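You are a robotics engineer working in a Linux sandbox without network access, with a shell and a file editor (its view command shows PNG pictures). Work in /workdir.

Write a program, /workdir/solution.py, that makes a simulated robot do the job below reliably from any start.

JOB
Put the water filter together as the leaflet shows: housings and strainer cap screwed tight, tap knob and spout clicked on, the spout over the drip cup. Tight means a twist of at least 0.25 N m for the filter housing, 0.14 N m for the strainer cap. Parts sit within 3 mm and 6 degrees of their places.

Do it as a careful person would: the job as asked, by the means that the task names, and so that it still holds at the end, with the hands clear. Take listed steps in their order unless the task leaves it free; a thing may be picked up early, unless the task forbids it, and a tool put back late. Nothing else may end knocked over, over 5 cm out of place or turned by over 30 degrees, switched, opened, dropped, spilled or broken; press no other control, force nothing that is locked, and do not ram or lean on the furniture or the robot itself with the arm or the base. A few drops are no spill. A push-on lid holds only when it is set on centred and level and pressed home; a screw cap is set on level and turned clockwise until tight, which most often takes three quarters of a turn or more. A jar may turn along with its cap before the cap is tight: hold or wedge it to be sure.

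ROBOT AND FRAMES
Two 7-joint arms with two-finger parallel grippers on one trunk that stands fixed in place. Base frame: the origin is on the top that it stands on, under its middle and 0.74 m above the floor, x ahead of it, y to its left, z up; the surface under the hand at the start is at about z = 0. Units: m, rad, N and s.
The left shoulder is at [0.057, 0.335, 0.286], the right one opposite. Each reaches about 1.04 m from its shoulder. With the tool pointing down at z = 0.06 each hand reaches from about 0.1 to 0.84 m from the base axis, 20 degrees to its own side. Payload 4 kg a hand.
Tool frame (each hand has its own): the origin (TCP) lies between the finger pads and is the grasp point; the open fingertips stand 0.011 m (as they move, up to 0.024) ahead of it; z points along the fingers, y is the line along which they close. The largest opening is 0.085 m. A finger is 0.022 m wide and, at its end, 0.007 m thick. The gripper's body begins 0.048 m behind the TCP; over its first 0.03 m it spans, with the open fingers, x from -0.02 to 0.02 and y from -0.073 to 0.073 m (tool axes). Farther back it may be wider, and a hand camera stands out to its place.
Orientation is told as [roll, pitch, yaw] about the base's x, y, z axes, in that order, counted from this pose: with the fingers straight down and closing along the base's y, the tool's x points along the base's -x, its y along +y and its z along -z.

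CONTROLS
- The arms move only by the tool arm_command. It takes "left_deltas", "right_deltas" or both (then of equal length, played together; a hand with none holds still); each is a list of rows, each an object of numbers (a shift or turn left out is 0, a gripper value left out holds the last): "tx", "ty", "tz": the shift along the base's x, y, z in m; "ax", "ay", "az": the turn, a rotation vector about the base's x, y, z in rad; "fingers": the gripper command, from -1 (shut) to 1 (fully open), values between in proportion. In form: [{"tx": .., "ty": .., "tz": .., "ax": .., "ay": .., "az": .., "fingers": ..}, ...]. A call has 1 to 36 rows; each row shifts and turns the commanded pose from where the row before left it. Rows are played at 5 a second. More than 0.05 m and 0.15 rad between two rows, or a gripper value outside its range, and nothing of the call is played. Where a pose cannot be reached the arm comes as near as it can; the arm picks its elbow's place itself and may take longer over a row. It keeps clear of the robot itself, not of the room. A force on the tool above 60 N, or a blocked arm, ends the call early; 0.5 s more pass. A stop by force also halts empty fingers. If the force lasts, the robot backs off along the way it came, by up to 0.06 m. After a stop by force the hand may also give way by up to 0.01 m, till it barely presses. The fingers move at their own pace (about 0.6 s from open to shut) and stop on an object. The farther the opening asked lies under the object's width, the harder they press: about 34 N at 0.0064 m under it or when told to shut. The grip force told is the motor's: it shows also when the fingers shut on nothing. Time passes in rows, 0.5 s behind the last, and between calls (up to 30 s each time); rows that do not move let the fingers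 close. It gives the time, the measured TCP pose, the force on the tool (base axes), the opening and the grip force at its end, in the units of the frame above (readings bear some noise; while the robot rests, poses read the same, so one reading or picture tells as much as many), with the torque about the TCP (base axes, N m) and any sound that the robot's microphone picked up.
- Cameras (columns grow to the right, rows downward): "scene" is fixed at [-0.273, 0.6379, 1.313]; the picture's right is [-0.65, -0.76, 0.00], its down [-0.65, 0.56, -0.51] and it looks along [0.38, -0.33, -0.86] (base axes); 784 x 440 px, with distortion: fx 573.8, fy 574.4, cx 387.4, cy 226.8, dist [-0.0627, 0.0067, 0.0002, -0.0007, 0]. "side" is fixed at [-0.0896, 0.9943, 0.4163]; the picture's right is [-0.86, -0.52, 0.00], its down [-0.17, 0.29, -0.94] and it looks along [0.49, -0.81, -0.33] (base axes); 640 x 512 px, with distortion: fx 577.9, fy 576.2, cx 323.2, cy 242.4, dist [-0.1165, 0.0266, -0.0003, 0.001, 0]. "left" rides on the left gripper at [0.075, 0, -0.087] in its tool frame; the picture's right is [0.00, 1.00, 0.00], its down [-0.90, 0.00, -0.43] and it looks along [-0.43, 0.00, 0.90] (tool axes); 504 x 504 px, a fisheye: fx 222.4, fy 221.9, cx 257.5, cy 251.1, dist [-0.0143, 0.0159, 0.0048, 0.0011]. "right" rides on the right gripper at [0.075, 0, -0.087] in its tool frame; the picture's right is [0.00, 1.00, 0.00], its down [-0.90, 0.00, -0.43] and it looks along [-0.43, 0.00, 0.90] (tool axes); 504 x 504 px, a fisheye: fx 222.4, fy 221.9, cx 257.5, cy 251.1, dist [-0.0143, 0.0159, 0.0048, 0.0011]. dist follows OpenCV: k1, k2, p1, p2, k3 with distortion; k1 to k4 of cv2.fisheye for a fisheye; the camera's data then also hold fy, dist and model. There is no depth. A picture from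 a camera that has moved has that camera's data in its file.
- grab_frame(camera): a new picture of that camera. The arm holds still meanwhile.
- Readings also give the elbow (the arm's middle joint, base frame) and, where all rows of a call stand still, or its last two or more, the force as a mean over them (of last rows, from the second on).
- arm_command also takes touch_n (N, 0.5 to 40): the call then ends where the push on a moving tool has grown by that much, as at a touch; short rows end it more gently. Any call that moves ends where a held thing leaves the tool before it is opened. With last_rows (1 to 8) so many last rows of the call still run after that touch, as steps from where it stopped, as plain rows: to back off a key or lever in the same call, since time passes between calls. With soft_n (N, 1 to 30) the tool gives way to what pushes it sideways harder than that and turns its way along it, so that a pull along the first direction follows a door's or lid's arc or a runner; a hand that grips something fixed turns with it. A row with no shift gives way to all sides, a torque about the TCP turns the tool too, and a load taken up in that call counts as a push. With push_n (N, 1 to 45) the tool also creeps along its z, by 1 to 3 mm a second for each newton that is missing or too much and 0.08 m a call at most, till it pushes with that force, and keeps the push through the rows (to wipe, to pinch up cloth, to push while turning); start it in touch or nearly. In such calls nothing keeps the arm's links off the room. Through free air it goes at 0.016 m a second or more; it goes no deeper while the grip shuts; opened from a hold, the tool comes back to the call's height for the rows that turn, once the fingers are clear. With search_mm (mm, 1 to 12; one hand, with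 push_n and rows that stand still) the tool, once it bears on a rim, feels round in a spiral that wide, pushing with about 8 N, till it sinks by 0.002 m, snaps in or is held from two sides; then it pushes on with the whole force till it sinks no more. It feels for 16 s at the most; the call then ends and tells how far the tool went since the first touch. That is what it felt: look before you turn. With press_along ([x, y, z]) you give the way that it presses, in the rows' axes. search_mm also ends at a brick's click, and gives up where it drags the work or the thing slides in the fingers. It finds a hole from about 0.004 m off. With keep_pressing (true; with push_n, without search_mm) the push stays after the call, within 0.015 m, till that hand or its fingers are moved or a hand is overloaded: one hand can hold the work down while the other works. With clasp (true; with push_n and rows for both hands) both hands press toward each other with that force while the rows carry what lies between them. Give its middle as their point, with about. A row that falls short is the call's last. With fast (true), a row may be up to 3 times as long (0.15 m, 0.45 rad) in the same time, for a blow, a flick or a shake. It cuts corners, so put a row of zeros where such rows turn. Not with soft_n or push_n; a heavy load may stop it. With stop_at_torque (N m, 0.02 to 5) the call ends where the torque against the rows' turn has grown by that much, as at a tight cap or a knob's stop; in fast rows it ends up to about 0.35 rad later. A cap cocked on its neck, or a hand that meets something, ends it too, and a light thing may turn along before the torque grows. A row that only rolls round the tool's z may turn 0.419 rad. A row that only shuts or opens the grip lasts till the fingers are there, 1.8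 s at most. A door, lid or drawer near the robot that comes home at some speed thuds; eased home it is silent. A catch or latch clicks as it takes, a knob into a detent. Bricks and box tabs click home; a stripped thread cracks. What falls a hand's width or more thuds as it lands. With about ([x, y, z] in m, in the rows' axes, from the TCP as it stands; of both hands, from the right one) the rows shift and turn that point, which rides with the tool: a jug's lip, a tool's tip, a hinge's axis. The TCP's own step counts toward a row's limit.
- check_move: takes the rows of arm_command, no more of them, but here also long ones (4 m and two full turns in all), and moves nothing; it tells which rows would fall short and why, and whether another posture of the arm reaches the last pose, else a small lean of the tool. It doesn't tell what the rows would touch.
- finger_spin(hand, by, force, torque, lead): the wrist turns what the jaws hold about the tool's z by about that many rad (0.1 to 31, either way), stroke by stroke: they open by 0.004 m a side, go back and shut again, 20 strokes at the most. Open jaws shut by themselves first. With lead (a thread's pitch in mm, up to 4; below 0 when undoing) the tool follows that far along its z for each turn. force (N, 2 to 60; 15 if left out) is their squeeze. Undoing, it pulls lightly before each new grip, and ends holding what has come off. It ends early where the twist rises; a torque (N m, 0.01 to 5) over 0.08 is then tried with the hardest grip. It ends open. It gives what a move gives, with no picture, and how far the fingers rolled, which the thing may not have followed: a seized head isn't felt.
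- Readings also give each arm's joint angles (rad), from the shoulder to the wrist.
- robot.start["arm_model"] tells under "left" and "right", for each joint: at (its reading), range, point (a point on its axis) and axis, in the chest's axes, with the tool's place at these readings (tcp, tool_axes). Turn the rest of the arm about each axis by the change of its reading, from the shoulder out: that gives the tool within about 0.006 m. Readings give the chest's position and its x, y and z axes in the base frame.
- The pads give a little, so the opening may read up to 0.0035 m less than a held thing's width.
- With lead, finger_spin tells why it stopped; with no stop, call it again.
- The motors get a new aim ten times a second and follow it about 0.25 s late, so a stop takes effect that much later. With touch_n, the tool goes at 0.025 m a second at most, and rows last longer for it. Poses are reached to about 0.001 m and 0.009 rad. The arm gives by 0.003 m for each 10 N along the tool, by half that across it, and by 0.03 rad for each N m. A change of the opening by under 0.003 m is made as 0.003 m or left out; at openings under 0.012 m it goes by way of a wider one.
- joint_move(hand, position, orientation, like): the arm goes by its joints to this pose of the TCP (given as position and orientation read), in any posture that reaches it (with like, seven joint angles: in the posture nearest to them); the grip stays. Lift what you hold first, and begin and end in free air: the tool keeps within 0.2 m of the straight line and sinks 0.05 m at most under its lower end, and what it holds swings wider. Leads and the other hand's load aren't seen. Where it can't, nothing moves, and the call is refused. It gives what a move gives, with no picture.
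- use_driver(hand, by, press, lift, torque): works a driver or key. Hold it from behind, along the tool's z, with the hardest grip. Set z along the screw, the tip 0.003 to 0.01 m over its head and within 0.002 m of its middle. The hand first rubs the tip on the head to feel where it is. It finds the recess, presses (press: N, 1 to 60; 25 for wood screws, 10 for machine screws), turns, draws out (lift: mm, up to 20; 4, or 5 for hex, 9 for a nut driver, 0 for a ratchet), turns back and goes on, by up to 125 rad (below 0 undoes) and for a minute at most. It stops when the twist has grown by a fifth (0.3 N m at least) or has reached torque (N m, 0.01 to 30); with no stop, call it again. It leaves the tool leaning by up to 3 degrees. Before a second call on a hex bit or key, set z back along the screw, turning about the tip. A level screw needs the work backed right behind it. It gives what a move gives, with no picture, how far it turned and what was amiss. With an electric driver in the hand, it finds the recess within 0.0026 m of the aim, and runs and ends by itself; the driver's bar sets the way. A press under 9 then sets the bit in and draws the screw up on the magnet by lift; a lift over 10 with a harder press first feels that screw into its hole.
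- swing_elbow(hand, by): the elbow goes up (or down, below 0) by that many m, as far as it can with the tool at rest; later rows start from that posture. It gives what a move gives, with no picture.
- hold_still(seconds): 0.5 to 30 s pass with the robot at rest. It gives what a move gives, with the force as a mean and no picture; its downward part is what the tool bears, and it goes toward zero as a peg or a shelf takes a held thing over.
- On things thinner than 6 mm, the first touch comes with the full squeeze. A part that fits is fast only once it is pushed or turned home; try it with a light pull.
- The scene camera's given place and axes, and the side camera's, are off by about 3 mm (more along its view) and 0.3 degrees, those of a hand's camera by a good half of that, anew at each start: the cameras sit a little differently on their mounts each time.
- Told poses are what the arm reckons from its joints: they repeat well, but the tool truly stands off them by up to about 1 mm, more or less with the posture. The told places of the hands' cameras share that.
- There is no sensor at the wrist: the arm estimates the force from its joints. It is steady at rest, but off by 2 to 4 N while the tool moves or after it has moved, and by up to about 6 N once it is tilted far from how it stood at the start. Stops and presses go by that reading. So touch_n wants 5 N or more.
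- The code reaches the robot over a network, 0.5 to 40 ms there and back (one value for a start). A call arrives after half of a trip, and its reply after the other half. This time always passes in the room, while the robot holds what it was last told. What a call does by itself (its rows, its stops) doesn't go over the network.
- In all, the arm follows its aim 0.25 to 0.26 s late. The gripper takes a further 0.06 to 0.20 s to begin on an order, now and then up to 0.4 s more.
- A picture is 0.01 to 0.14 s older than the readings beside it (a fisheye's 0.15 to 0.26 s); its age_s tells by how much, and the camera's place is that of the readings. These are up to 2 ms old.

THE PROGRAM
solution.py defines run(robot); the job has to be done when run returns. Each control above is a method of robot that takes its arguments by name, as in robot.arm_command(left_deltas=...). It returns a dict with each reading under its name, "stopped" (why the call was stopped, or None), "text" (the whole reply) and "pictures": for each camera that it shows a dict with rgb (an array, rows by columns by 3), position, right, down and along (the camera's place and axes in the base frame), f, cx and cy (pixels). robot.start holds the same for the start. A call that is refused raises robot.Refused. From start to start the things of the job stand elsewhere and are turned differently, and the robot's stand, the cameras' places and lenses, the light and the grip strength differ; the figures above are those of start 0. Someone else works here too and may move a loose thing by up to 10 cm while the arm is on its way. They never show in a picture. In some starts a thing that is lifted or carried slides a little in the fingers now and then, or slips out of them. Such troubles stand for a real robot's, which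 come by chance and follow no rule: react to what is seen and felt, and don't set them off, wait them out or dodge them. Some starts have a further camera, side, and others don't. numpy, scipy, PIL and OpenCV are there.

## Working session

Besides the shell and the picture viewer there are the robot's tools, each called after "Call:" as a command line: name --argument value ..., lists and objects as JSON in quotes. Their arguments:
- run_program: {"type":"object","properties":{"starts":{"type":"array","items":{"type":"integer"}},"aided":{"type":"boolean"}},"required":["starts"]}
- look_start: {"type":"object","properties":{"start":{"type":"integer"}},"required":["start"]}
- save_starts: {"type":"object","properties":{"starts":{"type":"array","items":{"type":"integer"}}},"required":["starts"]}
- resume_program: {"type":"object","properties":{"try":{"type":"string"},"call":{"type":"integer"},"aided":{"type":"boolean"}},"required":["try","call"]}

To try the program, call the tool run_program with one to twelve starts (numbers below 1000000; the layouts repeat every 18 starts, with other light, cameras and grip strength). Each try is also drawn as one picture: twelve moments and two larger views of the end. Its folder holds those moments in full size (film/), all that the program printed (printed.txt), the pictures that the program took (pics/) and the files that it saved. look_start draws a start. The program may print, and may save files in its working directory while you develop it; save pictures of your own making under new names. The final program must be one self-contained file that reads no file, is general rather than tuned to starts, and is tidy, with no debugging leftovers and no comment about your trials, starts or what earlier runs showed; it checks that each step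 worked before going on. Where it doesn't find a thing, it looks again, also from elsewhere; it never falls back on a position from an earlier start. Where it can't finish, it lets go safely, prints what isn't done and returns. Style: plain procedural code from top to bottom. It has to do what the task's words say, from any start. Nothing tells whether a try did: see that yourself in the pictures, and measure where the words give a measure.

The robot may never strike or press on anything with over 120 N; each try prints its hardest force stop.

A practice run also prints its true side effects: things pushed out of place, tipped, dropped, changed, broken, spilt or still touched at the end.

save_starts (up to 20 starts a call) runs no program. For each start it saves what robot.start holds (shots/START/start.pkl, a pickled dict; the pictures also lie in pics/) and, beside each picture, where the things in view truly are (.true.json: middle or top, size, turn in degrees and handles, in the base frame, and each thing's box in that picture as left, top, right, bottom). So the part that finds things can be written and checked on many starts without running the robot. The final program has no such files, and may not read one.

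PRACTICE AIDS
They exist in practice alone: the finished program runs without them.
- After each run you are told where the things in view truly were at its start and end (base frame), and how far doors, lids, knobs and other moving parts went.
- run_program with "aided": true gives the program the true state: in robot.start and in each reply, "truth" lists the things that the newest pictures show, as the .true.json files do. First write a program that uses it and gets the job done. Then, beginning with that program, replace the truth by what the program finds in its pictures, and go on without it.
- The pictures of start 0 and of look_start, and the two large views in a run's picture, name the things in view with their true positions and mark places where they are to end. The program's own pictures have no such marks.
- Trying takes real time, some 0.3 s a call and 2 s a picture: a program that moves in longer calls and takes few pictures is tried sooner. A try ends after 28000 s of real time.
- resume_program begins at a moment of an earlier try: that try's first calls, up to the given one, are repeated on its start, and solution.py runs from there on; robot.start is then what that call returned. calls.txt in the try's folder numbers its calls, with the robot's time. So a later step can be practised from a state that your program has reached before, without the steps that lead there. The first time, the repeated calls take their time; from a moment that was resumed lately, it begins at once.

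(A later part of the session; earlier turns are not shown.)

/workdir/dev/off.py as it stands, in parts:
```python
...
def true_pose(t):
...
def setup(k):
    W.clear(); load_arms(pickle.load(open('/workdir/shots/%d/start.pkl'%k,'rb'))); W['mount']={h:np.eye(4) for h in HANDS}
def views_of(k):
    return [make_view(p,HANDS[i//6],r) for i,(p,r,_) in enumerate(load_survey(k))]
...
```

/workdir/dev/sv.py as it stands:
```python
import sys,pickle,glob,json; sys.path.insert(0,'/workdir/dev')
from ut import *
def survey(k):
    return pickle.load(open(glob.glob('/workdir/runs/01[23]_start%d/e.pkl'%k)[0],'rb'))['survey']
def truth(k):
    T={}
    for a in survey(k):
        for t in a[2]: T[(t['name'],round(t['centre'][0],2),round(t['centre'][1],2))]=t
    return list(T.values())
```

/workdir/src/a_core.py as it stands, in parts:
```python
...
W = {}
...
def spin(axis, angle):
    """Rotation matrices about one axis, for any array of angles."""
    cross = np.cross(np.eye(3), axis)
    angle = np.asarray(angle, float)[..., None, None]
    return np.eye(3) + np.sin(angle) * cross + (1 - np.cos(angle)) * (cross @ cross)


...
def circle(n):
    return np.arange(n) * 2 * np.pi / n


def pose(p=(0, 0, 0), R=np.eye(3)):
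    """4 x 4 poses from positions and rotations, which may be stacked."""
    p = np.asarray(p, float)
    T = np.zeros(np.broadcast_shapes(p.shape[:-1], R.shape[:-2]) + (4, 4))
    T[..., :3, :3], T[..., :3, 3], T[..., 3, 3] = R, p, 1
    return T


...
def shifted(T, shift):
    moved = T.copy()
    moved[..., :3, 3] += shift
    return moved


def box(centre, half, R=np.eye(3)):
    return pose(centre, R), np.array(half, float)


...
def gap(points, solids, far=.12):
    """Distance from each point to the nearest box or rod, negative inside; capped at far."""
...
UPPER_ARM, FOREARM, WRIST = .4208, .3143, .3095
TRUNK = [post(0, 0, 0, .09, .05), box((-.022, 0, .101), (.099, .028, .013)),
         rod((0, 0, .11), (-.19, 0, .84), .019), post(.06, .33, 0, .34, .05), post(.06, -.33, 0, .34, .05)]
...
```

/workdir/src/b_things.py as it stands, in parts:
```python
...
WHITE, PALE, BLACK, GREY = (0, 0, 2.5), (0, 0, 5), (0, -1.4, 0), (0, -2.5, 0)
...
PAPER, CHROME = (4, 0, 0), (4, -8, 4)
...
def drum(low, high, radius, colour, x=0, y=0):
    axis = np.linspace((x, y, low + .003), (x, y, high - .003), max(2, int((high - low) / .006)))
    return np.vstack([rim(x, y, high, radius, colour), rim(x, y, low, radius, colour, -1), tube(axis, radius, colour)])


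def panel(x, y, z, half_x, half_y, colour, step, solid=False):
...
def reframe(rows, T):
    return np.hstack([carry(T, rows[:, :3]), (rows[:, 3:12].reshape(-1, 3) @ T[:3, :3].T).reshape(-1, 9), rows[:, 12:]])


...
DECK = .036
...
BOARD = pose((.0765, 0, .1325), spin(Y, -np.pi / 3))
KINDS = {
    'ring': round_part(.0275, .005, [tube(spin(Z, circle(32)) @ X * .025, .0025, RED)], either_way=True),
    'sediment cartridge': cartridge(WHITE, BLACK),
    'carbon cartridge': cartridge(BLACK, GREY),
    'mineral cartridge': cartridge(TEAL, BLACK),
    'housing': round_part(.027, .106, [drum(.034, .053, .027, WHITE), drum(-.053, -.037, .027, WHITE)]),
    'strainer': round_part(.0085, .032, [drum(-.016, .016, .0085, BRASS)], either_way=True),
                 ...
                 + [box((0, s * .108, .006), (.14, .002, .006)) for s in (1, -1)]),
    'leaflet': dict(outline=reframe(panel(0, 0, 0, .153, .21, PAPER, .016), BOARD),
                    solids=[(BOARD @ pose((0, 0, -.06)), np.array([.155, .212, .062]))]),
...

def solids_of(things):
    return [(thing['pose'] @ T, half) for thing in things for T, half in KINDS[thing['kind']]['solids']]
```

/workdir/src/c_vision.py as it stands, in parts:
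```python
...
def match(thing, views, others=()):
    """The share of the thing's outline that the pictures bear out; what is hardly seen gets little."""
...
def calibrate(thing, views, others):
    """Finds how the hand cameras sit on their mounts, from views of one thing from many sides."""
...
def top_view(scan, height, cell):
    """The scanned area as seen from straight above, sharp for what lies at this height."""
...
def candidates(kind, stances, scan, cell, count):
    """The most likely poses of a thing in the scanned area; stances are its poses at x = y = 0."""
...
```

View /workdir/dev/a.png

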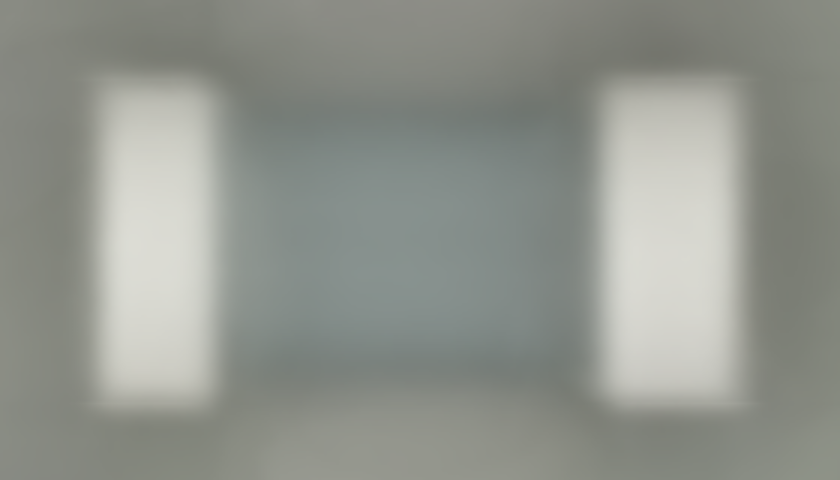

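```bash
cd /workdir
python3 - <<'E'
s=open('/workdir/src/b_things.py').read()
s=s.replace("drum(.034, .053, .027, WHITE), drum(-.053, -.037, .027, WHITE)","drum(.03, .053, .027, WHITE), drum(-.053, -.035, .027, WHITE)")
open('/workdir/src/b_things.py','w').write(s)
s=open('/workdir/src/a_core.py').read()
s=s.replace("box((-.022, 0, .101), (.099, .028, .013))","box((-.022, 0, .101), (.099, .032, .013))")
open('/workdir/src/a_core.py','w').write(s)
E
cat > src/d_find.py <<'E'
def make_scan(views, low, high):
    return dict(views=views, area=np.array([low, high], float), maps={}, screens=solids_of(W['things'], ['leaflet']))


def things_of(kind):
    return [thing for thing in W['things'] if thing['kind'] == kind]


def covers(thing, p, margin=0.):
    """Whether a point lies over the base or a tray."""
    half = KINDS[thing['kind']]['solids'][0][1]
    return (np.abs((p - thing['pose'][:3, 3]) @ thing['pose'][:3, :2]) < half[:2] + margin).all()


def floor_under(p):
    return max([0] + [height for kind, height in (('tray', .004), ('base', DECK)) for t in things_of(kind) if covers(t, p)])


def find_large(kind, scan, yaws, count=1):
    found = []
    for _, T in candidates(kind, pose(R=spin(Z, yaws)), scan, .005, count + 3):
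        thing = dict(kind=kind, pose=T)
        thing['match'] = fit(thing, scan['views'], ON_TABLE, scan['screens'], (8, 6, 5, 4, 3, 2))
        found.append(thing)
    kept = []
    for thing in sorted(found, key=lambda t: -t['match']):
        if thing['match'] > .25 and all(np.linalg.norm(thing['pose'][:3, 3] - t['pose'][:3, 3]) > .2 for t in kept):
            kept.append(thing)
    return kept[:count]


def find_table(scan):
    """The table's corners: on each side, the clearest straight edge beyond the trays and the base."""
    flat = top_view(scan, 0, .005)
    corners = np.array(scan['area'])
    places = np.array([t['pose'][:2, 3] for t in W['things']] + [(.1, .2), (.1, -.2)])
    for axis in (0, 1):
        where = scan['area'][0, axis] + .005 * np.arange(flat.shape[axis] - 2) + .005
        across = scan['area'][0, 1 - axis] + .005 * np.arange(flat.shape[1 - axis])
        band = np.moveaxis(flat, axis, 0)[:, (across > places[:, 1 - axis].min() - .15) & (across < places[:, 1 - axis].max() + .15)]
        step = np.percentile(np.abs(band[2:] - band[:-2]).sum(-1), 60, axis=1)
        for side, beyond in enumerate((places[:, axis].min() - .14 - where, where - places[:, axis].max() - .14)):
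            strength = step * (beyond > 0)
            corners[side, axis] = where[np.argmin(np.where(strength > .5 * strength.max(), beyond, 9))]
    return corners


def stances_of(kind):
    """The ways a part can rest on a level surface at height 0, in groups that are searched together."""
    spec = KINDS[kind]
    if kind == 'ring':
        return [pose((0, 0, .0105))[None], pose((0, 0, .0025))[None]]
    return [pose((0, 0, spec['half']))[None], pose((0, 0, spec['radius']), spin(Z, circle(32)[:16]) @ spin(Y, np.pi / 2))]


def rest_spread(thing):
    return ON_TABLE if abs(thing['pose'][2, 2]) > .9 else (.02, .02, .001, .015, .015, .3)


def views_near(views, p):
    return sorted(views, key=lambda v: np.linalg.norm(eye(v)[:3, 3] - p))[:6]


def find_parts(kind, scan, count, floor=.002):
    """Likely poses of parts of one kind, each fitted to the pictures and with its match."""
    found, fixed = [], solids_of(W['things'], ['leaflet', 'base'])
    for stances in stances_of(kind):
        for score, T in candidates(kind, shifted(stances, floor * Z), scan, .0025, count + 2):
            p = T[:3, 3]
            if score < .1 or abs(floor_under(p) - floor) > .01 or gap(p[None], fixed + TRUNK)[0] < .002:
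                continue
            options = [shifted(T, (floor_under(p) - floor) * Z)]
            if kind == 'housing':
                options.append(options[0] @ pose(R=spin(X, np.pi)))
            for option in options:
                thing = dict(kind=kind, pose=option, score=score)
                thing['match'] = fit(thing, views_near(scan['views'], p), rest_spread(thing), fixed, (4, 3, 2, 2))
                found.append(thing)
    return found


E
python3 - <<'E'
s=open('/workdir/src/b_things.py').read()
s=s.replace('''def solids_of(things):
    return [(thing['pose'] @ T, half) for thing in things for T, half in KINDS[thing['kind']]['solids']]
''','''def solids_of(things, kinds=KINDS):
    return [(thing['pose'] @ T, half) for thing in things if thing['kind'] in kinds
            for T, half in KINDS[thing['kind']]['solids']]
''')
open('/workdir/src/b_things.py','w').write(s)
E
cat > dev/t1.py <<'E'
exec(open('/workdir/dev/off.py').read())
np.set_printoptions(precision=1,suppress=True,linewidth=200)
def err(t,T):
    c=[x for x in T if x['kind']==t['kind']]; x=min(c,key=lambda x:np.linalg.norm(x['pose'][:3,3]-t['pose'][:3,3]))
    return np.linalg.norm(x['pose'][:3,3]-t['pose'][:3,3])*1000, np.degrees(np.arccos(np.clip(x['pose'][:3,0]@t['pose'][:3,0],-1,1)))
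for k in range(18):
    setup(k); V=views_of(k); T=[true_pose(t) for t in truth(k)]; W['things']=[]; t0=time.time()
    L=find_large('leaflet',make_scan(V,(.3,-.5),(.9,.4)),np.arange(-.3,.31,.03)); W['things']+=L
    scan=make_scan(V,(-.22,-1.0),(.86,.86))
    B=find_large('base',scan,circle(120)); calibrate(B[0],V,scan['screens']); W['things']+=B
    R=find_large('tray',scan,circle(120)[:60],2); W['things']+=R
    print(k,'%.1fs'%(time.time()-t0),[(t['kind'],round(t['match'],2),*np.round(err(t,T),1).tolist()) for t in L+B+R],(find_table(scan)*100).ravel())
    pickle.dump((W['things'],W['mount'],find_table(scan)),open('/tmp/big%d.pkl'%k,'wb'))
E
python3 dev/t1.py 2>&1 | sed 's/np.float64//g'
```

```text
0 1.9s [('leaflet', (0.56), 1.6, 0.2), ('base', (0.53), 2.0, 0.5), ('tray', (0.55), 2.8, 0.1), ('tray', (0.54), 2.2, 0.3)] [ -9.5 -61.5  71.5  68.5]
1 1.9s [('leaflet', (0.56), 1.7, 0.4), ('base', (0.71), 1.5, 0.2), ('tray', (0.6), 2.5, 179.9), ('tray', (0.53), 2.9, 0.1)] [-10.  -61.5  72.   68. ]
2 1.8s [('leaflet', (0.34), 473.4, 0.7), ('base', (0.69), 1.8, 0.2), ('tray', (0.57), 2.6, 0.1), ('tray', (0.54), 1.5, 0.4)] [-10.  -82.  -21.5  48. ]
3 1.8s [('leaflet', (0.36), 478.7, 3.1), ('base', (0.6), 1.7, 0.1), ('tray', (0.55), 3.0, 0.2), ('tray', (0.54), 554.8, 2.3)] [-10.  -81.5 -21.5 -99.5]
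4 1.8s [('leaflet', (0.39), 4.6, 0.5), ('base', (0.5), 2.7, 0.3), ('tray', (0.55), 510.4, 1.1), ('tray', (0.54), 2.1, 0.6)] [-14.5 -87.   67.   83. ]
5 1.8s [('base', (0.72), 0.7, 0.2), ('tray', (0.61), 2.5, 0.3), ('tray', (0.54), 547.1, 0.0)] [-10.  -61.5  71.  -99.5]
6 1.7s [('base', (0.66), 1.9, 0.3), ('tray', (0.56), 2.6, 0.2), ('tray', (0.54), 2.6, 0.1)] [ -9.5 -81.5  70.   47.5]
7 1.8s [('leaflet', (0.5), 1.7, 0.2), ('base', (0.5), 1.4, 0.4), ('tray', (0.65), 548.0, 0.1), ('tray', (0.48), 2.7, 0.2)] [-10.  -71.5  72.  -99.5]
8 1.8s [('leaflet', (0.49), 0.9, 0.1), ('base', (0.58), 0.7, 0.1), ('tray', (0.68), 547.7, 0.2), ('tray', (0.58), 3.1, 0.2)] [ -9.5 -71.5  72.  -99.5]
9 1.7s [('leaflet', (0.36), 459.5, 0.0), ('base', (0.63), 1.6, 0.3), ('tray', (0.51), 2.6, 0.1), ('tray', (0.51), 2.3, 0.2)] [ -9.5 -81.5 -21.5  48. ]
10 1.7s [('leaflet', (0.45), 1.1, 0.1), ('base', (0.53), 1.0, 0.3), ('tray', (0.53), 548.2, 0.2), ('tray', (0.5), 2.4, 0.2)] [-10.  -81.5  72.  -99.5]
11 1.7s [('leaflet', (0.4), 362.9, 1.2), ('base', (0.67), 1.7, 0.1), ('tray', (0.53), 1.3, 0.0), ('tray', (0.53), 549.3, 0.0)] [ -9.5 -37.  -21.5 -99.5]
12 1.7s [('leaflet', (0.36), 2.3, 1.0), ('base', (0.58), 1.5, 0.1), ('tray', (0.57), 0.8, 0.1), ('tray', (0.52), 550.0, 0.2)] [ -9.5 -81.5  72.5 -99.5]
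13 1.6s [('leaflet', (0.41), 389.0, 0.4), ('base', (0.66), 0.8, 0.4), ('tray', (0.56), 2.2, 0.1), ('tray', (0.51), 2.1, 0.3)] [ -9.5 -86.5 -21.5  43. ]
14 1.7s [('leaflet', (0.52), 0.7, 0.3), ('base', (0.62), 1.3, 0.1), ('tray', (0.55), 1.8, 179.8), ('tray', (0.53), 572.6, 8.0)] [-14.5 -86.5  67.   83. ]
15 1.7s [('leaflet', (0.45), 1.1, 0.4), ('base', (0.63), 1.5, 0.3), ('tray', (0.55), 549.5, 0.1), ('tray', (0.49), 1.1, 0.2)] [ -9.5 -81.5  72.  -99.5]
16 1.7s [('leaflet', (0.47), 1.0, 0.1), ('base', (0.59), 1.6, 0.4), ('tray', (0.54), 2.1, 179.7), ('tray', (0.53), 2.0, 0.0)] [-14.5 -86.   67.   44. ]
17 1.7s [('leaflet', (0.45), 0.9, 0.4), ('base', (0.68), 1.0, 0.3), ('tray', (0.54), 549.3, 0.1), ('tray', (0.47), 1.8, 0.1)] [-14.5 -42.   67.   83.5]
```

```bash
cd /workdir; python3 - <<'E'
s=open('/workdir/src/b_things.py').read()
s=s.replace("""outline=reframe(panel(0, 0, 0, .153, .21, PAPER, .016), BOARD),""","""outline=reframe(np.vstack([panel(0, 0, 0, .153, .21, PAPER, .025),
                                               panel(-.1075, -.1005, 0, .0345, .0755, GREY, .008)]), BOARD),""")
open('/workdir/src/b_things.py','w').write(s)
s=open('/workdir/src/d_find.py').read()
a=s.index('def find_table'); b=s.index('def stances_of')
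s=s[:a]+'''def find_table(scan):
    """The table's two corners: on each side, the first long straight edge on the way out from the robot."""
    flat = top_view(scan, 0, .005)
    grid = [scan['area'][0, axis] + .005 * np.arange(flat.shape[axis]) for axis in (0, 1)]
    inner = np.array([(-.03, -.5), (.62, .38)])
    corners = np.zeros((2, 2))
    for axis, other in ((0, 1), (1, 0)):
        band = np.moveaxis(flat, axis, 0)[:, (grid[other] > inner[0, other]) & (grid[other] < inner[1, other])]
        step, where = np.percentile(np.abs(band[2:] - band[:-2]).sum(-1), 65, axis=1), grid[axis][1:-1]
        for side, beyond in enumerate((inner[0, axis] - where, where - inner[1, axis])):
            strength = step * (beyond > 0)
            corners[side, axis] = where[np.argmin(np.where(strength > .4 * strength.max(), beyond, 9))]
    return corners


'''+s[b:]
open('/workdir/src/d_find.py','w').write(s)
s=open('/workdir/dev/t1.py').read()
s=s.replace("""    B=find_large""","""    tb=find_table(scan); scan=make_scan(V,*tb)
    B=find_large""").replace("find_table(scan)*100","tb*100").replace("W['mount'],find_table(scan))","W['mount'],tb)")
open('/workdir/dev/t1.py','w').write(s)
E
python3 dev/t1.py 2>&1 | sed 's/np.float64//g'
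```

```text
0 1.5s [('leaflet', (0.66), 1.4, 0.3), ('base', (0.53), 2.0, 0.5), ('tray', (0.55), 2.8, 0.1), ('tray', (0.54), 2.2, 0.3)] [ -9.5 -61.5  71.5  67.5]
1 1.5s [('leaflet', (0.66), 1.2, 0.2), ('base', (0.71), 1.5, 0.2), ('tray', (0.6), 2.5, 179.9), ('tray', (0.53), 2.9, 0.1)] [ -9.5 -61.5  70.   68. ]
2 1.5s [('leaflet', (0.58), 1.1, 0.5), ('base', (0.69), 1.8, 0.2), ('tray', (0.57), 2.6, 0.1), ('tray', (0.54), 1.5, 0.4)] [ -9.5 -58.   72.   48. ]
3 1.5s [('leaflet', (0.57), 2.3, 0.4), ('base', (0.6), 1.7, 0.1), ('tray', (0.55), 3.0, 0.2), ('tray', (0.48), 2.2, 0.1)] [ -9.5 -81.5  72.   47.5]
4 1.5s [('leaflet', (0.56), 4.0, 0.3), ('base', (0.5), 2.7, 0.3), ('tray', (0.54), 2.1, 0.6), ('tray', (0.51), 2.0, 0.6)] [-14. -87.  67.  43.]
5 1.4s [('leaflet', (0.48), 2.0, 0.1), ('base', (0.72), 0.7, 0.2), ('tray', (0.61), 2.5, 0.3), ('tray', (0.52), 0.8, 0.1)] [ -9.5 -61.5  72.   48. ]
6 1.4s [('leaflet', (0.54), 1.9, 0.3), ('base', (0.66), 1.9, 0.3), ('tray', (0.56), 2.6, 0.2), ('tray', (0.54), 2.6, 0.1)] [ -9.  -58.   71.5  47.5]
7 1.5s [('leaflet', (0.61), 2.4, 0.0), ('base', (0.5), 1.4, 0.4), ('tray', (0.48), 2.7, 0.2), ('tray', (0.47), 1.8, 0.3)] [ -9.5 -71.5  72.   58. ]
8 1.5s [('leaflet', (0.58), 1.2, 0.3), ('base', (0.58), 0.7, 0.1), ('tray', (0.58), 3.1, 0.2), ('tray', (0.56), 1.6, 0.2)] [ -9.5 -71.5  72.   58. ]
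9 1.4s [('leaflet', (0.61), 1.5, 0.2), ('base', (0.63), 1.6, 0.3), ('tray', (0.51), 2.6, 0.1), ('tray', (0.51), 2.3, 0.2)] [ -9.5 -58.   72.   47.5]
10 1.5s [('leaflet', (0.56), 0.5, 0.3), ('base', (0.53), 1.0, 0.3), ('tray', (0.5), 2.4, 0.2), ('tray', (0.45), 1.1, 0.5)] [ -9.5 -81.   72.   48. ]
11 1.4s [('leaflet', (0.56), 3.2, 0.7), ('base', (0.67), 1.7, 0.1), ('tray', (0.53), 1.3, 0.0), ('tray', (0.52), 1.4, 0.1)] [ -9.5 -58.   72.   47.5]
12 1.5s [('leaflet', (0.46), 2.2, 0.7), ('base', (0.58), 1.5, 0.1), ('tray', (0.57), 0.8, 0.1), ('tray', (0.48), 2.3, 0.4)] [ -9.5 -81.5  72.5  48. ]
13 1.4s [('leaflet', (0.55), 0.7, 0.0), ('base', (0.66), 0.8, 0.4), ('tray', (0.56), 2.2, 0.1), ('tray', (0.51), 2.1, 0.3)] [ -9.5 -63.   72.   43. ]
14 1.5s [('leaflet', (0.6), 0.8, 0.1), ('base', (0.62), 1.3, 0.1), ('tray', (0.55), 1.8, 179.8), ('tray', (0.5), 2.4, 179.7)] [-14.  -86.5  67.   43. ]
15 1.5s [('leaflet', (0.6), 2.7, 0.2), ('base', (0.63), 1.5, 0.3), ('tray', (0.49), 1.1, 0.2), ('tray', (0.49), 2.2, 0.1)] [ -9.5 -58.   72.   48. ]
16 1.5s [('leaflet', (0.56), 1.9, 0.1), ('base', (0.59), 1.6, 0.4), ('tray', (0.54), 2.1, 179.7), ('tray', (0.53), 2.0, 0.0)] [-14. -86.  67.  44.]
17 1.5s [('leaflet', (0.56), 1.5, 0.1), ('base', (0.68), 1.0, 0.3), ('tray', (0.47), 1.8, 0.1), ('tray', (0.43), 2.2, 0.2)] [-14.5 -63.5  67.   43. ]
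```

```bash
cd /workdir; ls; ls src dev; wc -l src/*.py
```

```text
dev
pics
runs
shots
solution.py
src
start0
dev:
a.png
all.txt
b.png
basefit.pkl
crop.py
e1.py
e10.py
e11.py
e12.py
e13.py
e2.py
e3.py
e4.py
e5.py
e6.py
e7.py
e8.py
e9.py
kin.py
lay.py
leaf.png
leaf.py
lib0.py
lib1.py
m1.py
m2.py
mk.sh
off.py
s1.py
scene0.png
scene1.png
scene2.png
sheet.py
sv.py
t1.py
ut.py
v.py

src:
a_core.py
b_things.py
c_vision.py
d_find.py
  185 src/a_core.py
  109 src/b_things.py
  206 src/c_vision.py
   80 src/d_find.py
  580 total
```

```bash
cd /workdir; cat src/a_core.py src/b_things.py
```

```text
"""Puts the water filter together, step by step as on its leaflet.

Both hand cameras survey the table. Every thing is found by fitting its outline to the pictures,
and is looked at again just before it is gripped, while it is held and after it is let go.
"""
import itertools

import cv2
import numpy as np
from scipy.spatial.transform import Rotation

X, Y, Z = np.eye(3)
HANDS = ('left', 'right')
DOWN = np.diag([-1., 1., -1.])
OPEN = .0853

# What is known of the robot and the room; run() fills it.
W = {}


# ---------------------------------------------------------------- geometry

def unit(v):
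    return v / (np.linalg.norm(v, axis=-1, keepdims=True) + 1e-12)


def spin(axis, angle):
    """Rotation matrices about one axis, for any array of angles."""
    cross = np.cross(np.eye(3), axis)
    angle = np.asarray(angle, float)[..., None, None]
    return np.eye(3) + np.sin(angle) * cross + (1 - np.cos(angle)) * (cross @ cross)


def turn(vector):
    return Rotation.from_rotvec(vector).as_matrix()


def turn_between(a, b):
    return Rotation.from_matrix(b @ a.T).as_rotvec()


def circle(n):
    return np.arange(n) * 2 * np.pi / n


def pose(p=(0, 0, 0), R=np.eye(3)):
    """4 x 4 poses from positions and rotations, which may be stacked."""
    p = np.asarray(p, float)
    T = np.zeros(np.broadcast_shapes(p.shape[:-1], R.shape[:-2]) + (4, 4))
    T[..., :3, :3], T[..., :3, 3], T[..., 3, 3] = R, p, 1
    return T


def carry(T, points):
    """Points given in the frame T, in the frame that T is given in."""
    return np.asarray(points, float) @ np.swapaxes(T[..., :3, :3], -1, -2) + T[..., None, :3, 3]


def shifted(T, shift):
    moved = T.copy()
    moved[..., :3, 3] += shift
    return moved


def box(centre, half, R=np.eye(3)):
    return pose(centre, R), np.array(half, float)


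def rod(a, b, radius):
    a, b = np.array(a, float), np.array(b, float)
    axis = unit(b - a)
    side = unit(np.cross(axis, (.3, .5, .7)))
    frame = pose((a + b) / 2, np.c_[side, np.cross(axis, side), axis])
    return frame, np.array([radius, np.linalg.norm(b - a) / 2])


def post(x, y, low, high, radius):
    return rod((x, y, low), (x, y, high), radius)


def gap(points, solids, far=.12):
    """Distance from each point to the nearest box or rod, negative inside; capped at far."""
    flat = points.reshape(-1, 3).astype(np.float32)
    nearest = np.full(len(flat), far, np.float32)
    for T, half in solids:
        extent = np.abs(T[:3, :3]) @ half[[0, -2, -1]] + far
        near = np.flatnonzero(np.abs(flat[:, 1] - T[1, 3]) < extent[1])
        near = near[(np.abs(flat[near, 0] - T[0, 3]) < extent[0]) & (flat[near, 2] - T[2, 3] < extent[2])]
        local = np.abs(T[:3, :3].T @ (flat[near] - T[:3, 3]).T)
        if len(half) == 2:
            local = np.stack([np.hypot(local[0], local[1]), local[2]])
        out = local - half[:, None]
        distance = np.sqrt((np.maximum(out, 0) ** 2).sum(0)) + np.minimum(out.max(0), 0)
        nearest[near] = np.minimum(nearest[near], distance)
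    return nearest.reshape(points.shape[:-1])


# ---------------------------------------------------------------- the robot's build

UPPER_ARM, FOREARM, WRIST = .4208, .3143, .3095
TRUNK = [post(0, 0, 0, .09, .05), box((-.022, 0, .101), (.099, .032, .013)),
         rod((0, 0, .11), (-.19, 0, .84), .019), post(.06, .33, 0, .34, .05), post(.06, -.33, 0, .34, .05)]


def load_arms(start):
    chest = np.array(start['chest position'])
    W['arm'] = {}
    for hand, side in zip(HANDS, (1, -1)):
        model = start['arm_model'][hand]
        axes = Rotation.from_matrix(np.array(model['tool_axes']).T).as_matrix()
        W['arm'][hand] = dict(at=np.array(model['at']), range=np.array(model['range']),
                              point=chest + model['point'], axis=unit(np.array(model['axis'])),
                              tool=pose(chest + model['tcp'], axes), side=side,
                              shoulder=chest + (.06, .33 * side, 0),
                              sign=np.array([-side, 1, side, 1, side, 1, side]))


def forward(hand, q):
    """The tool's pose and the elbow's place for stacked joint angles."""
    arm = W['arm'][hand]
    T = np.eye(4)
    for i, (point, axis) in enumerate(zip(arm['point'], arm['axis'])):
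        R = spin(axis, q[..., i] - arm['at'][i])
        T = T @ pose(point - R @ point, R)
        if i == 3:
            elbow = carry(T, [point])[..., 0, :]
    return T @ arm['tool'], elbow


def inverse(hand, T, flip):
    """Joint angles with the elbow up, and how far they keep from their limits (below 0: out of reach)."""
    arm = W['arm'][hand]
    R, aim = T[..., :3, :3], T[..., :3, 3]
    for _ in range(3):
        d = aim - WRIST * R[..., 2] - arm['shoulder']
        bend = np.arccos(np.clip(((d * d).sum(-1) - UPPER_ARM ** 2 - FOREARM ** 2) / (2 * UPPER_ARM * FOREARM), -1, 1))
        pan = np.arctan2(d[..., 1], d[..., 0])
        lean = (np.arctan2(np.hypot(d[..., 0], d[..., 1]), d[..., 2])
                - np.arctan2(FOREARM * np.sin(bend), UPPER_ARM + FOREARM * np.cos(bend)))
        rest = np.swapaxes(spin(Z, pan) @ spin(Y, lean + bend), -1, -2) @ R @ np.diag([-1., -1., 1.])
        q = arm['sign'] * np.stack([pan, lean, 0 * pan, bend,
                                    np.arctan2(flip * rest[..., 1, 2], flip * rest[..., 0, 2]),
                                    flip * np.arccos(np.clip(rest[..., 2, 2], -1, 1)),
                                    np.arctan2(flip * rest[..., 2, 1], -flip * rest[..., 2, 0])], -1)
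        miss = T[..., :3, 3] - forward(hand, q)[0][..., :3, 3]
        aim = aim + miss
    slack = np.minimum(q - arm['range'][:, 0], arm['range'][:, 1] - q).min(-1)
    return q, np.minimum(slack, bend - .35) - (np.linalg.norm(miss, axis=-1) > .003)


def tip(width):
    """How far the fingertips stand ahead of the TCP at this opening."""
    return .024 - .057 * (.995 - np.sqrt(1 - (width / .114 - .1) ** 2))


def finger_balls(width):
    """Balls (x, y, z, radius in the tool frame) that cover the two finger pads."""
    y, z = width / 2, tip(width)
    balls = [(x, y + out, z, 0) for x in (-.011, .011) for out in (0, .007)]
    balls += [(x, y + .0035, z - .0035, .0035) for x in (-.0075, 0, .0075)]
    balls += [(x, y + r, z - back, r) for x in (-.0065, .0065) for back, r in ((.011, .005), (.02, .0055), (.029, .0065))]
    return np.array(balls + [(a, -b, c, r) for a, b, c, r in balls])


def hand_balls(width):
    """Balls that cover the finger links, the gripper's body, the camera and the wrist."""
    y, z, wide = width / 2, tip(width), width / OPEN
    knuckle, crank = np.array([y + .017, z - .051]), np.array([.053 + .006 * wide, -.064 - .024 * wide])
    balls = [(x, *place, .0145) for x in (-.004, .004) for place in (knuckle, (knuckle + crank) / 2, crank)]
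    balls += [(0, y + .008, z - .041, .011), (0, .022, -.068, .021), (0, .03, -.092, .024),
              (-.05, .009, -.094, .015), (-.05, .009, -.11, .015), (.055, .026, -.152, .022), (.079, .006, -.1, .023)]
    balls += [(a, -b, c, r) for a, b, c, r in balls]
    balls += [(0, 0, -.068, .021), (.05, 0, -.125, .022), (0, 0, -.122, .042)]
    return np.array(balls + [(0, 0, back, .048) for back in (-.16, -.195, -.23, -.27, -.31)])


def robot_balls(hand, q, balls):
    """Centres and radii of the given tool-frame balls and of balls along the arm, for stacked joint angles."""
    T, elbow = forward(hand, q)
    wrist = T[..., :3, 3] - WRIST * T[..., :3, 2]
    along = np.linspace(0, 1, 7)[1:, None]
    links = [end[..., None, :] + along * (elbow - end)[..., None, :] for end in (W['arm'][hand]['shoulder'], wrist)]
    return np.concatenate([carry(T, balls[:, :3]), *links], -2), np.r_[balls[:, 3], [.058] * 12]


# ---------------------------------------------------------------- the things

# Weights on the logarithms of red, green and blue: the sum drops by about 1 on leaving that colour.
WHITE, PALE, BLACK, GREY = (0, 0, 2.5), (0, 0, 5), (0, -1.4, 0), (0, -2.5, 0)
RED, TEAL, BLUE, BRASS, GREEN = (1.6, -1.6, 0), (-1.3, .6, .7), (-.6, -1.6, 2.2), (4, 0, -4), (-4, 8, -4)
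PAPER, CHROME = (4, 0, 0), (4, -8, 4)


def outline(points, tangent, colour, face=(0, 0, 0), wall=(0, 0, 0), radius=0):
    """Rows of point, tangent, face normal, wall normal, colour and radius.

    A row is an edge in a picture if just one of face and wall is turned to the camera;
    a row with a radius is the side of a tube and always is.
    """
    return np.hstack([np.broadcast_to(np.array(a, float), (len(points), 3)) for a in (points, tangent, face, wall, colour)]
                     + [np.full((len(points), 1), radius)])


def rim(x, y, z, radius, colour, up=1, solid=True, n=28):
    """A circle with the colour inside it, or outside it if the radius is negative."""
    out = spin(Z, circle(n)) @ X
    return outline((x, y, z) + abs(radius) * out, np.sign(radius) * up * np.cross(Z, out), colour, up * Z, out * solid)


def tube(points, radius, colour):
    tangent = unit(np.gradient(points, axis=0))
    return np.vstack([outline(points, way * tangent, colour, radius=radius) for way in (1, -1)])


def drum(low, high, radius, colour, x=0, y=0):
    axis = np.linspace((x, y, low + .003), (x, y, high - .003), max(2, int((high - low) / .006)))
    return np.vstack([rim(x, y, high, radius, colour), rim(x, y, low, radius, colour, -1), tube(axis, radius, colour)])


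def panel(x, y, z, half_x, half_y, colour, step, solid=False):
    rows = []
    for out, along in ((X, Y), (Y, -X), (-X, -Y), (-Y, X)):
        depth, length = np.abs([out, along]) @ (half_x, half_y, 0)
        offsets = np.linspace(-1, 1, max(2, int(2 * length / step)))[:, None] * (length - min(step, length) / 2)
        rows.append(outline((x, y, z) + out * depth + offsets * along, along, colour, Z, out * solid))
    return np.vstack(rows)


def reframe(rows, T):
    return np.hstack([carry(T, rows[:, :3]), (rows[:, 3:12].reshape(-1, 3) @ T[:3, :3].T).reshape(-1, 9), rows[:, 12:]])


def round_part(radius, length, rows, **more):
    return dict(radius=radius, half=length / 2, outline=np.vstack(rows),
                solids=[post(0, 0, -length / 2, length / 2, radius)], **more)


def cartridge(colour, hole):
    return round_part(.017, .095, [drum(-.0475, .0475, .017, colour)]
                      + [rim(0, 0, end * .0475, .0065, hole, end, False, 12) for end in (1, -1)], either_way=True)


# Places on the base, in its own frame: x runs along it, and z counts from the table.
DECK = .036
SOCKETS = [(x, .0335) for x in (-.12, -.04, .04)]
NECK, TAP, CUP_RING, SPOUT_SOCKET = (-.12, -.0505), (.04, -.0505), (.13, -.0385), (.13, .0415)

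# The spout's own frame stands at the foot of its stem, and its outlet lies toward -x.
GOOSENECK = np.array([(0, 0, z) for z in np.arange(.06, .1, .006)]
                     + [(-.03 + .03 * np.cos(a), 0, .101 + .03 * np.sin(a)) for a in np.linspace(0, np.pi / 2, 8)]
                     + [(x, 0, .131) for x in np.arange(-.036, -.062, -.006)]
                     + [(-.065 - .015 * np.sin(a), 0, .116 + .015 * np.cos(a)) for a in np.linspace(0, np.pi / 2, 5)]
                     + [(-.08, 0, z) for z in (.11, .104, .098)])
SPOUT_ON_TRAY = pose((.101, -.06, .004), spin(Y, -.035))
BOARD = pose((.0765, 0, .1325), spin(Y, -np.pi / 3))

KINDS = {
    'ring': round_part(.0275, .005, [tube(spin(Z, circle(32)) @ X * .025, .0025, RED)], either_way=True),
    'sediment cartridge': cartridge(WHITE, BLACK),
    'carbon cartridge': cartridge(BLACK, GREY),
    'mineral cartridge': cartridge(TEAL, BLACK),
    'housing': round_part(.027, .106, [drum(.03, .053, .027, WHITE), drum(-.053, -.035, .027, WHITE)]),
    'strainer': round_part(.0085, .032, [drum(-.016, .016, .0085, BRASS)], either_way=True),
    'cap': round_part(.018, .03, [drum(-.015, .015, .018, BLACK)]),
    'knob': round_part(.016, .022, [drum(-.011, .011, .016, BLUE)]),
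    'cup': round_part(.024, .024, [rim(0, 0, .012, .024, WHITE, solid=False), rim(0, 0, .012, -.0205, WHITE, solid=False)]),
    'spout': dict(outline=np.vstack([tube(GOOSENECK, .005, CHROME), drum(.015, .05, .011, CHROME)]),
                  solids=[post(0, 0, 0, .056, .0115), post(0, 0, .056, .12, .006), post(-.08, 0, .09, .13, .006),
                          rod((0, 0, .11), (-.02, 0, .131), .007), rod((-.015, 0, .131), (-.08, 0, .131), .006)]),
    'base': dict(outline=np.vstack([panel(0, 0, DECK, .1675, .0775, PALE, .016, True),
                                    panel(-.04, -.0055, DECK, .026, .004, BLACK, .005),
                                    panel(.04, -.0055, DECK, .026, .004, TEAL, .005),
                                    *[rim(*place, .054, .021, GREY, n=20) for place in SOCKETS],
                                    rim(*NECK, .058, .0094, GREY, solid=False, n=16),
                                    rim(*CUP_RING, .041, .0284, GREY),
                                    rim(*SPOUT_SOCKET, .053, .0066, BLACK, solid=False, n=16)]),
                 solids=[box((0, 0, DECK / 2), (.1675, .0775, DECK / 2)), *[post(*s, DECK, .054, .022) for s in SOCKETS],
                         post(*NECK, DECK, .058, .014), post(*TAP, DECK, .048, .004), post(*CUP_RING, DECK, .041, .0285),
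                         post(*SPOUT_SOCKET, DECK, .053, .011)]),
    'tray': dict(outline=panel(0, 0, .012, .14, .11, GREEN, .016),
                 solids=[box((0, 0, .002), (.14, .11, .002))]
                 + [box((s * .138, 0, .006), (.002, .11, .006)) for s in (1, -1)]
                 + [box((0, s * .108, .006), (.14, .002, .006)) for s in (1, -1)]),
    'leaflet': dict(outline=reframe(np.vstack([panel(0, 0, 0, .153, .21, PAPER, .025),
                                               panel(-.1075, -.1005, 0, .0345, .0755, GREY, .008)]), BOARD),
                    solids=[(BOARD @ pose((0, 0, -.06)), np.array([.155, .212, .062]))]),
}


def solids_of(things, kinds=KINDS):
    return [(thing['pose'] @ T, half) for thing in things if thing['kind'] in kinds
            for T, half in KINDS[thing['kind']]['solids']]
```

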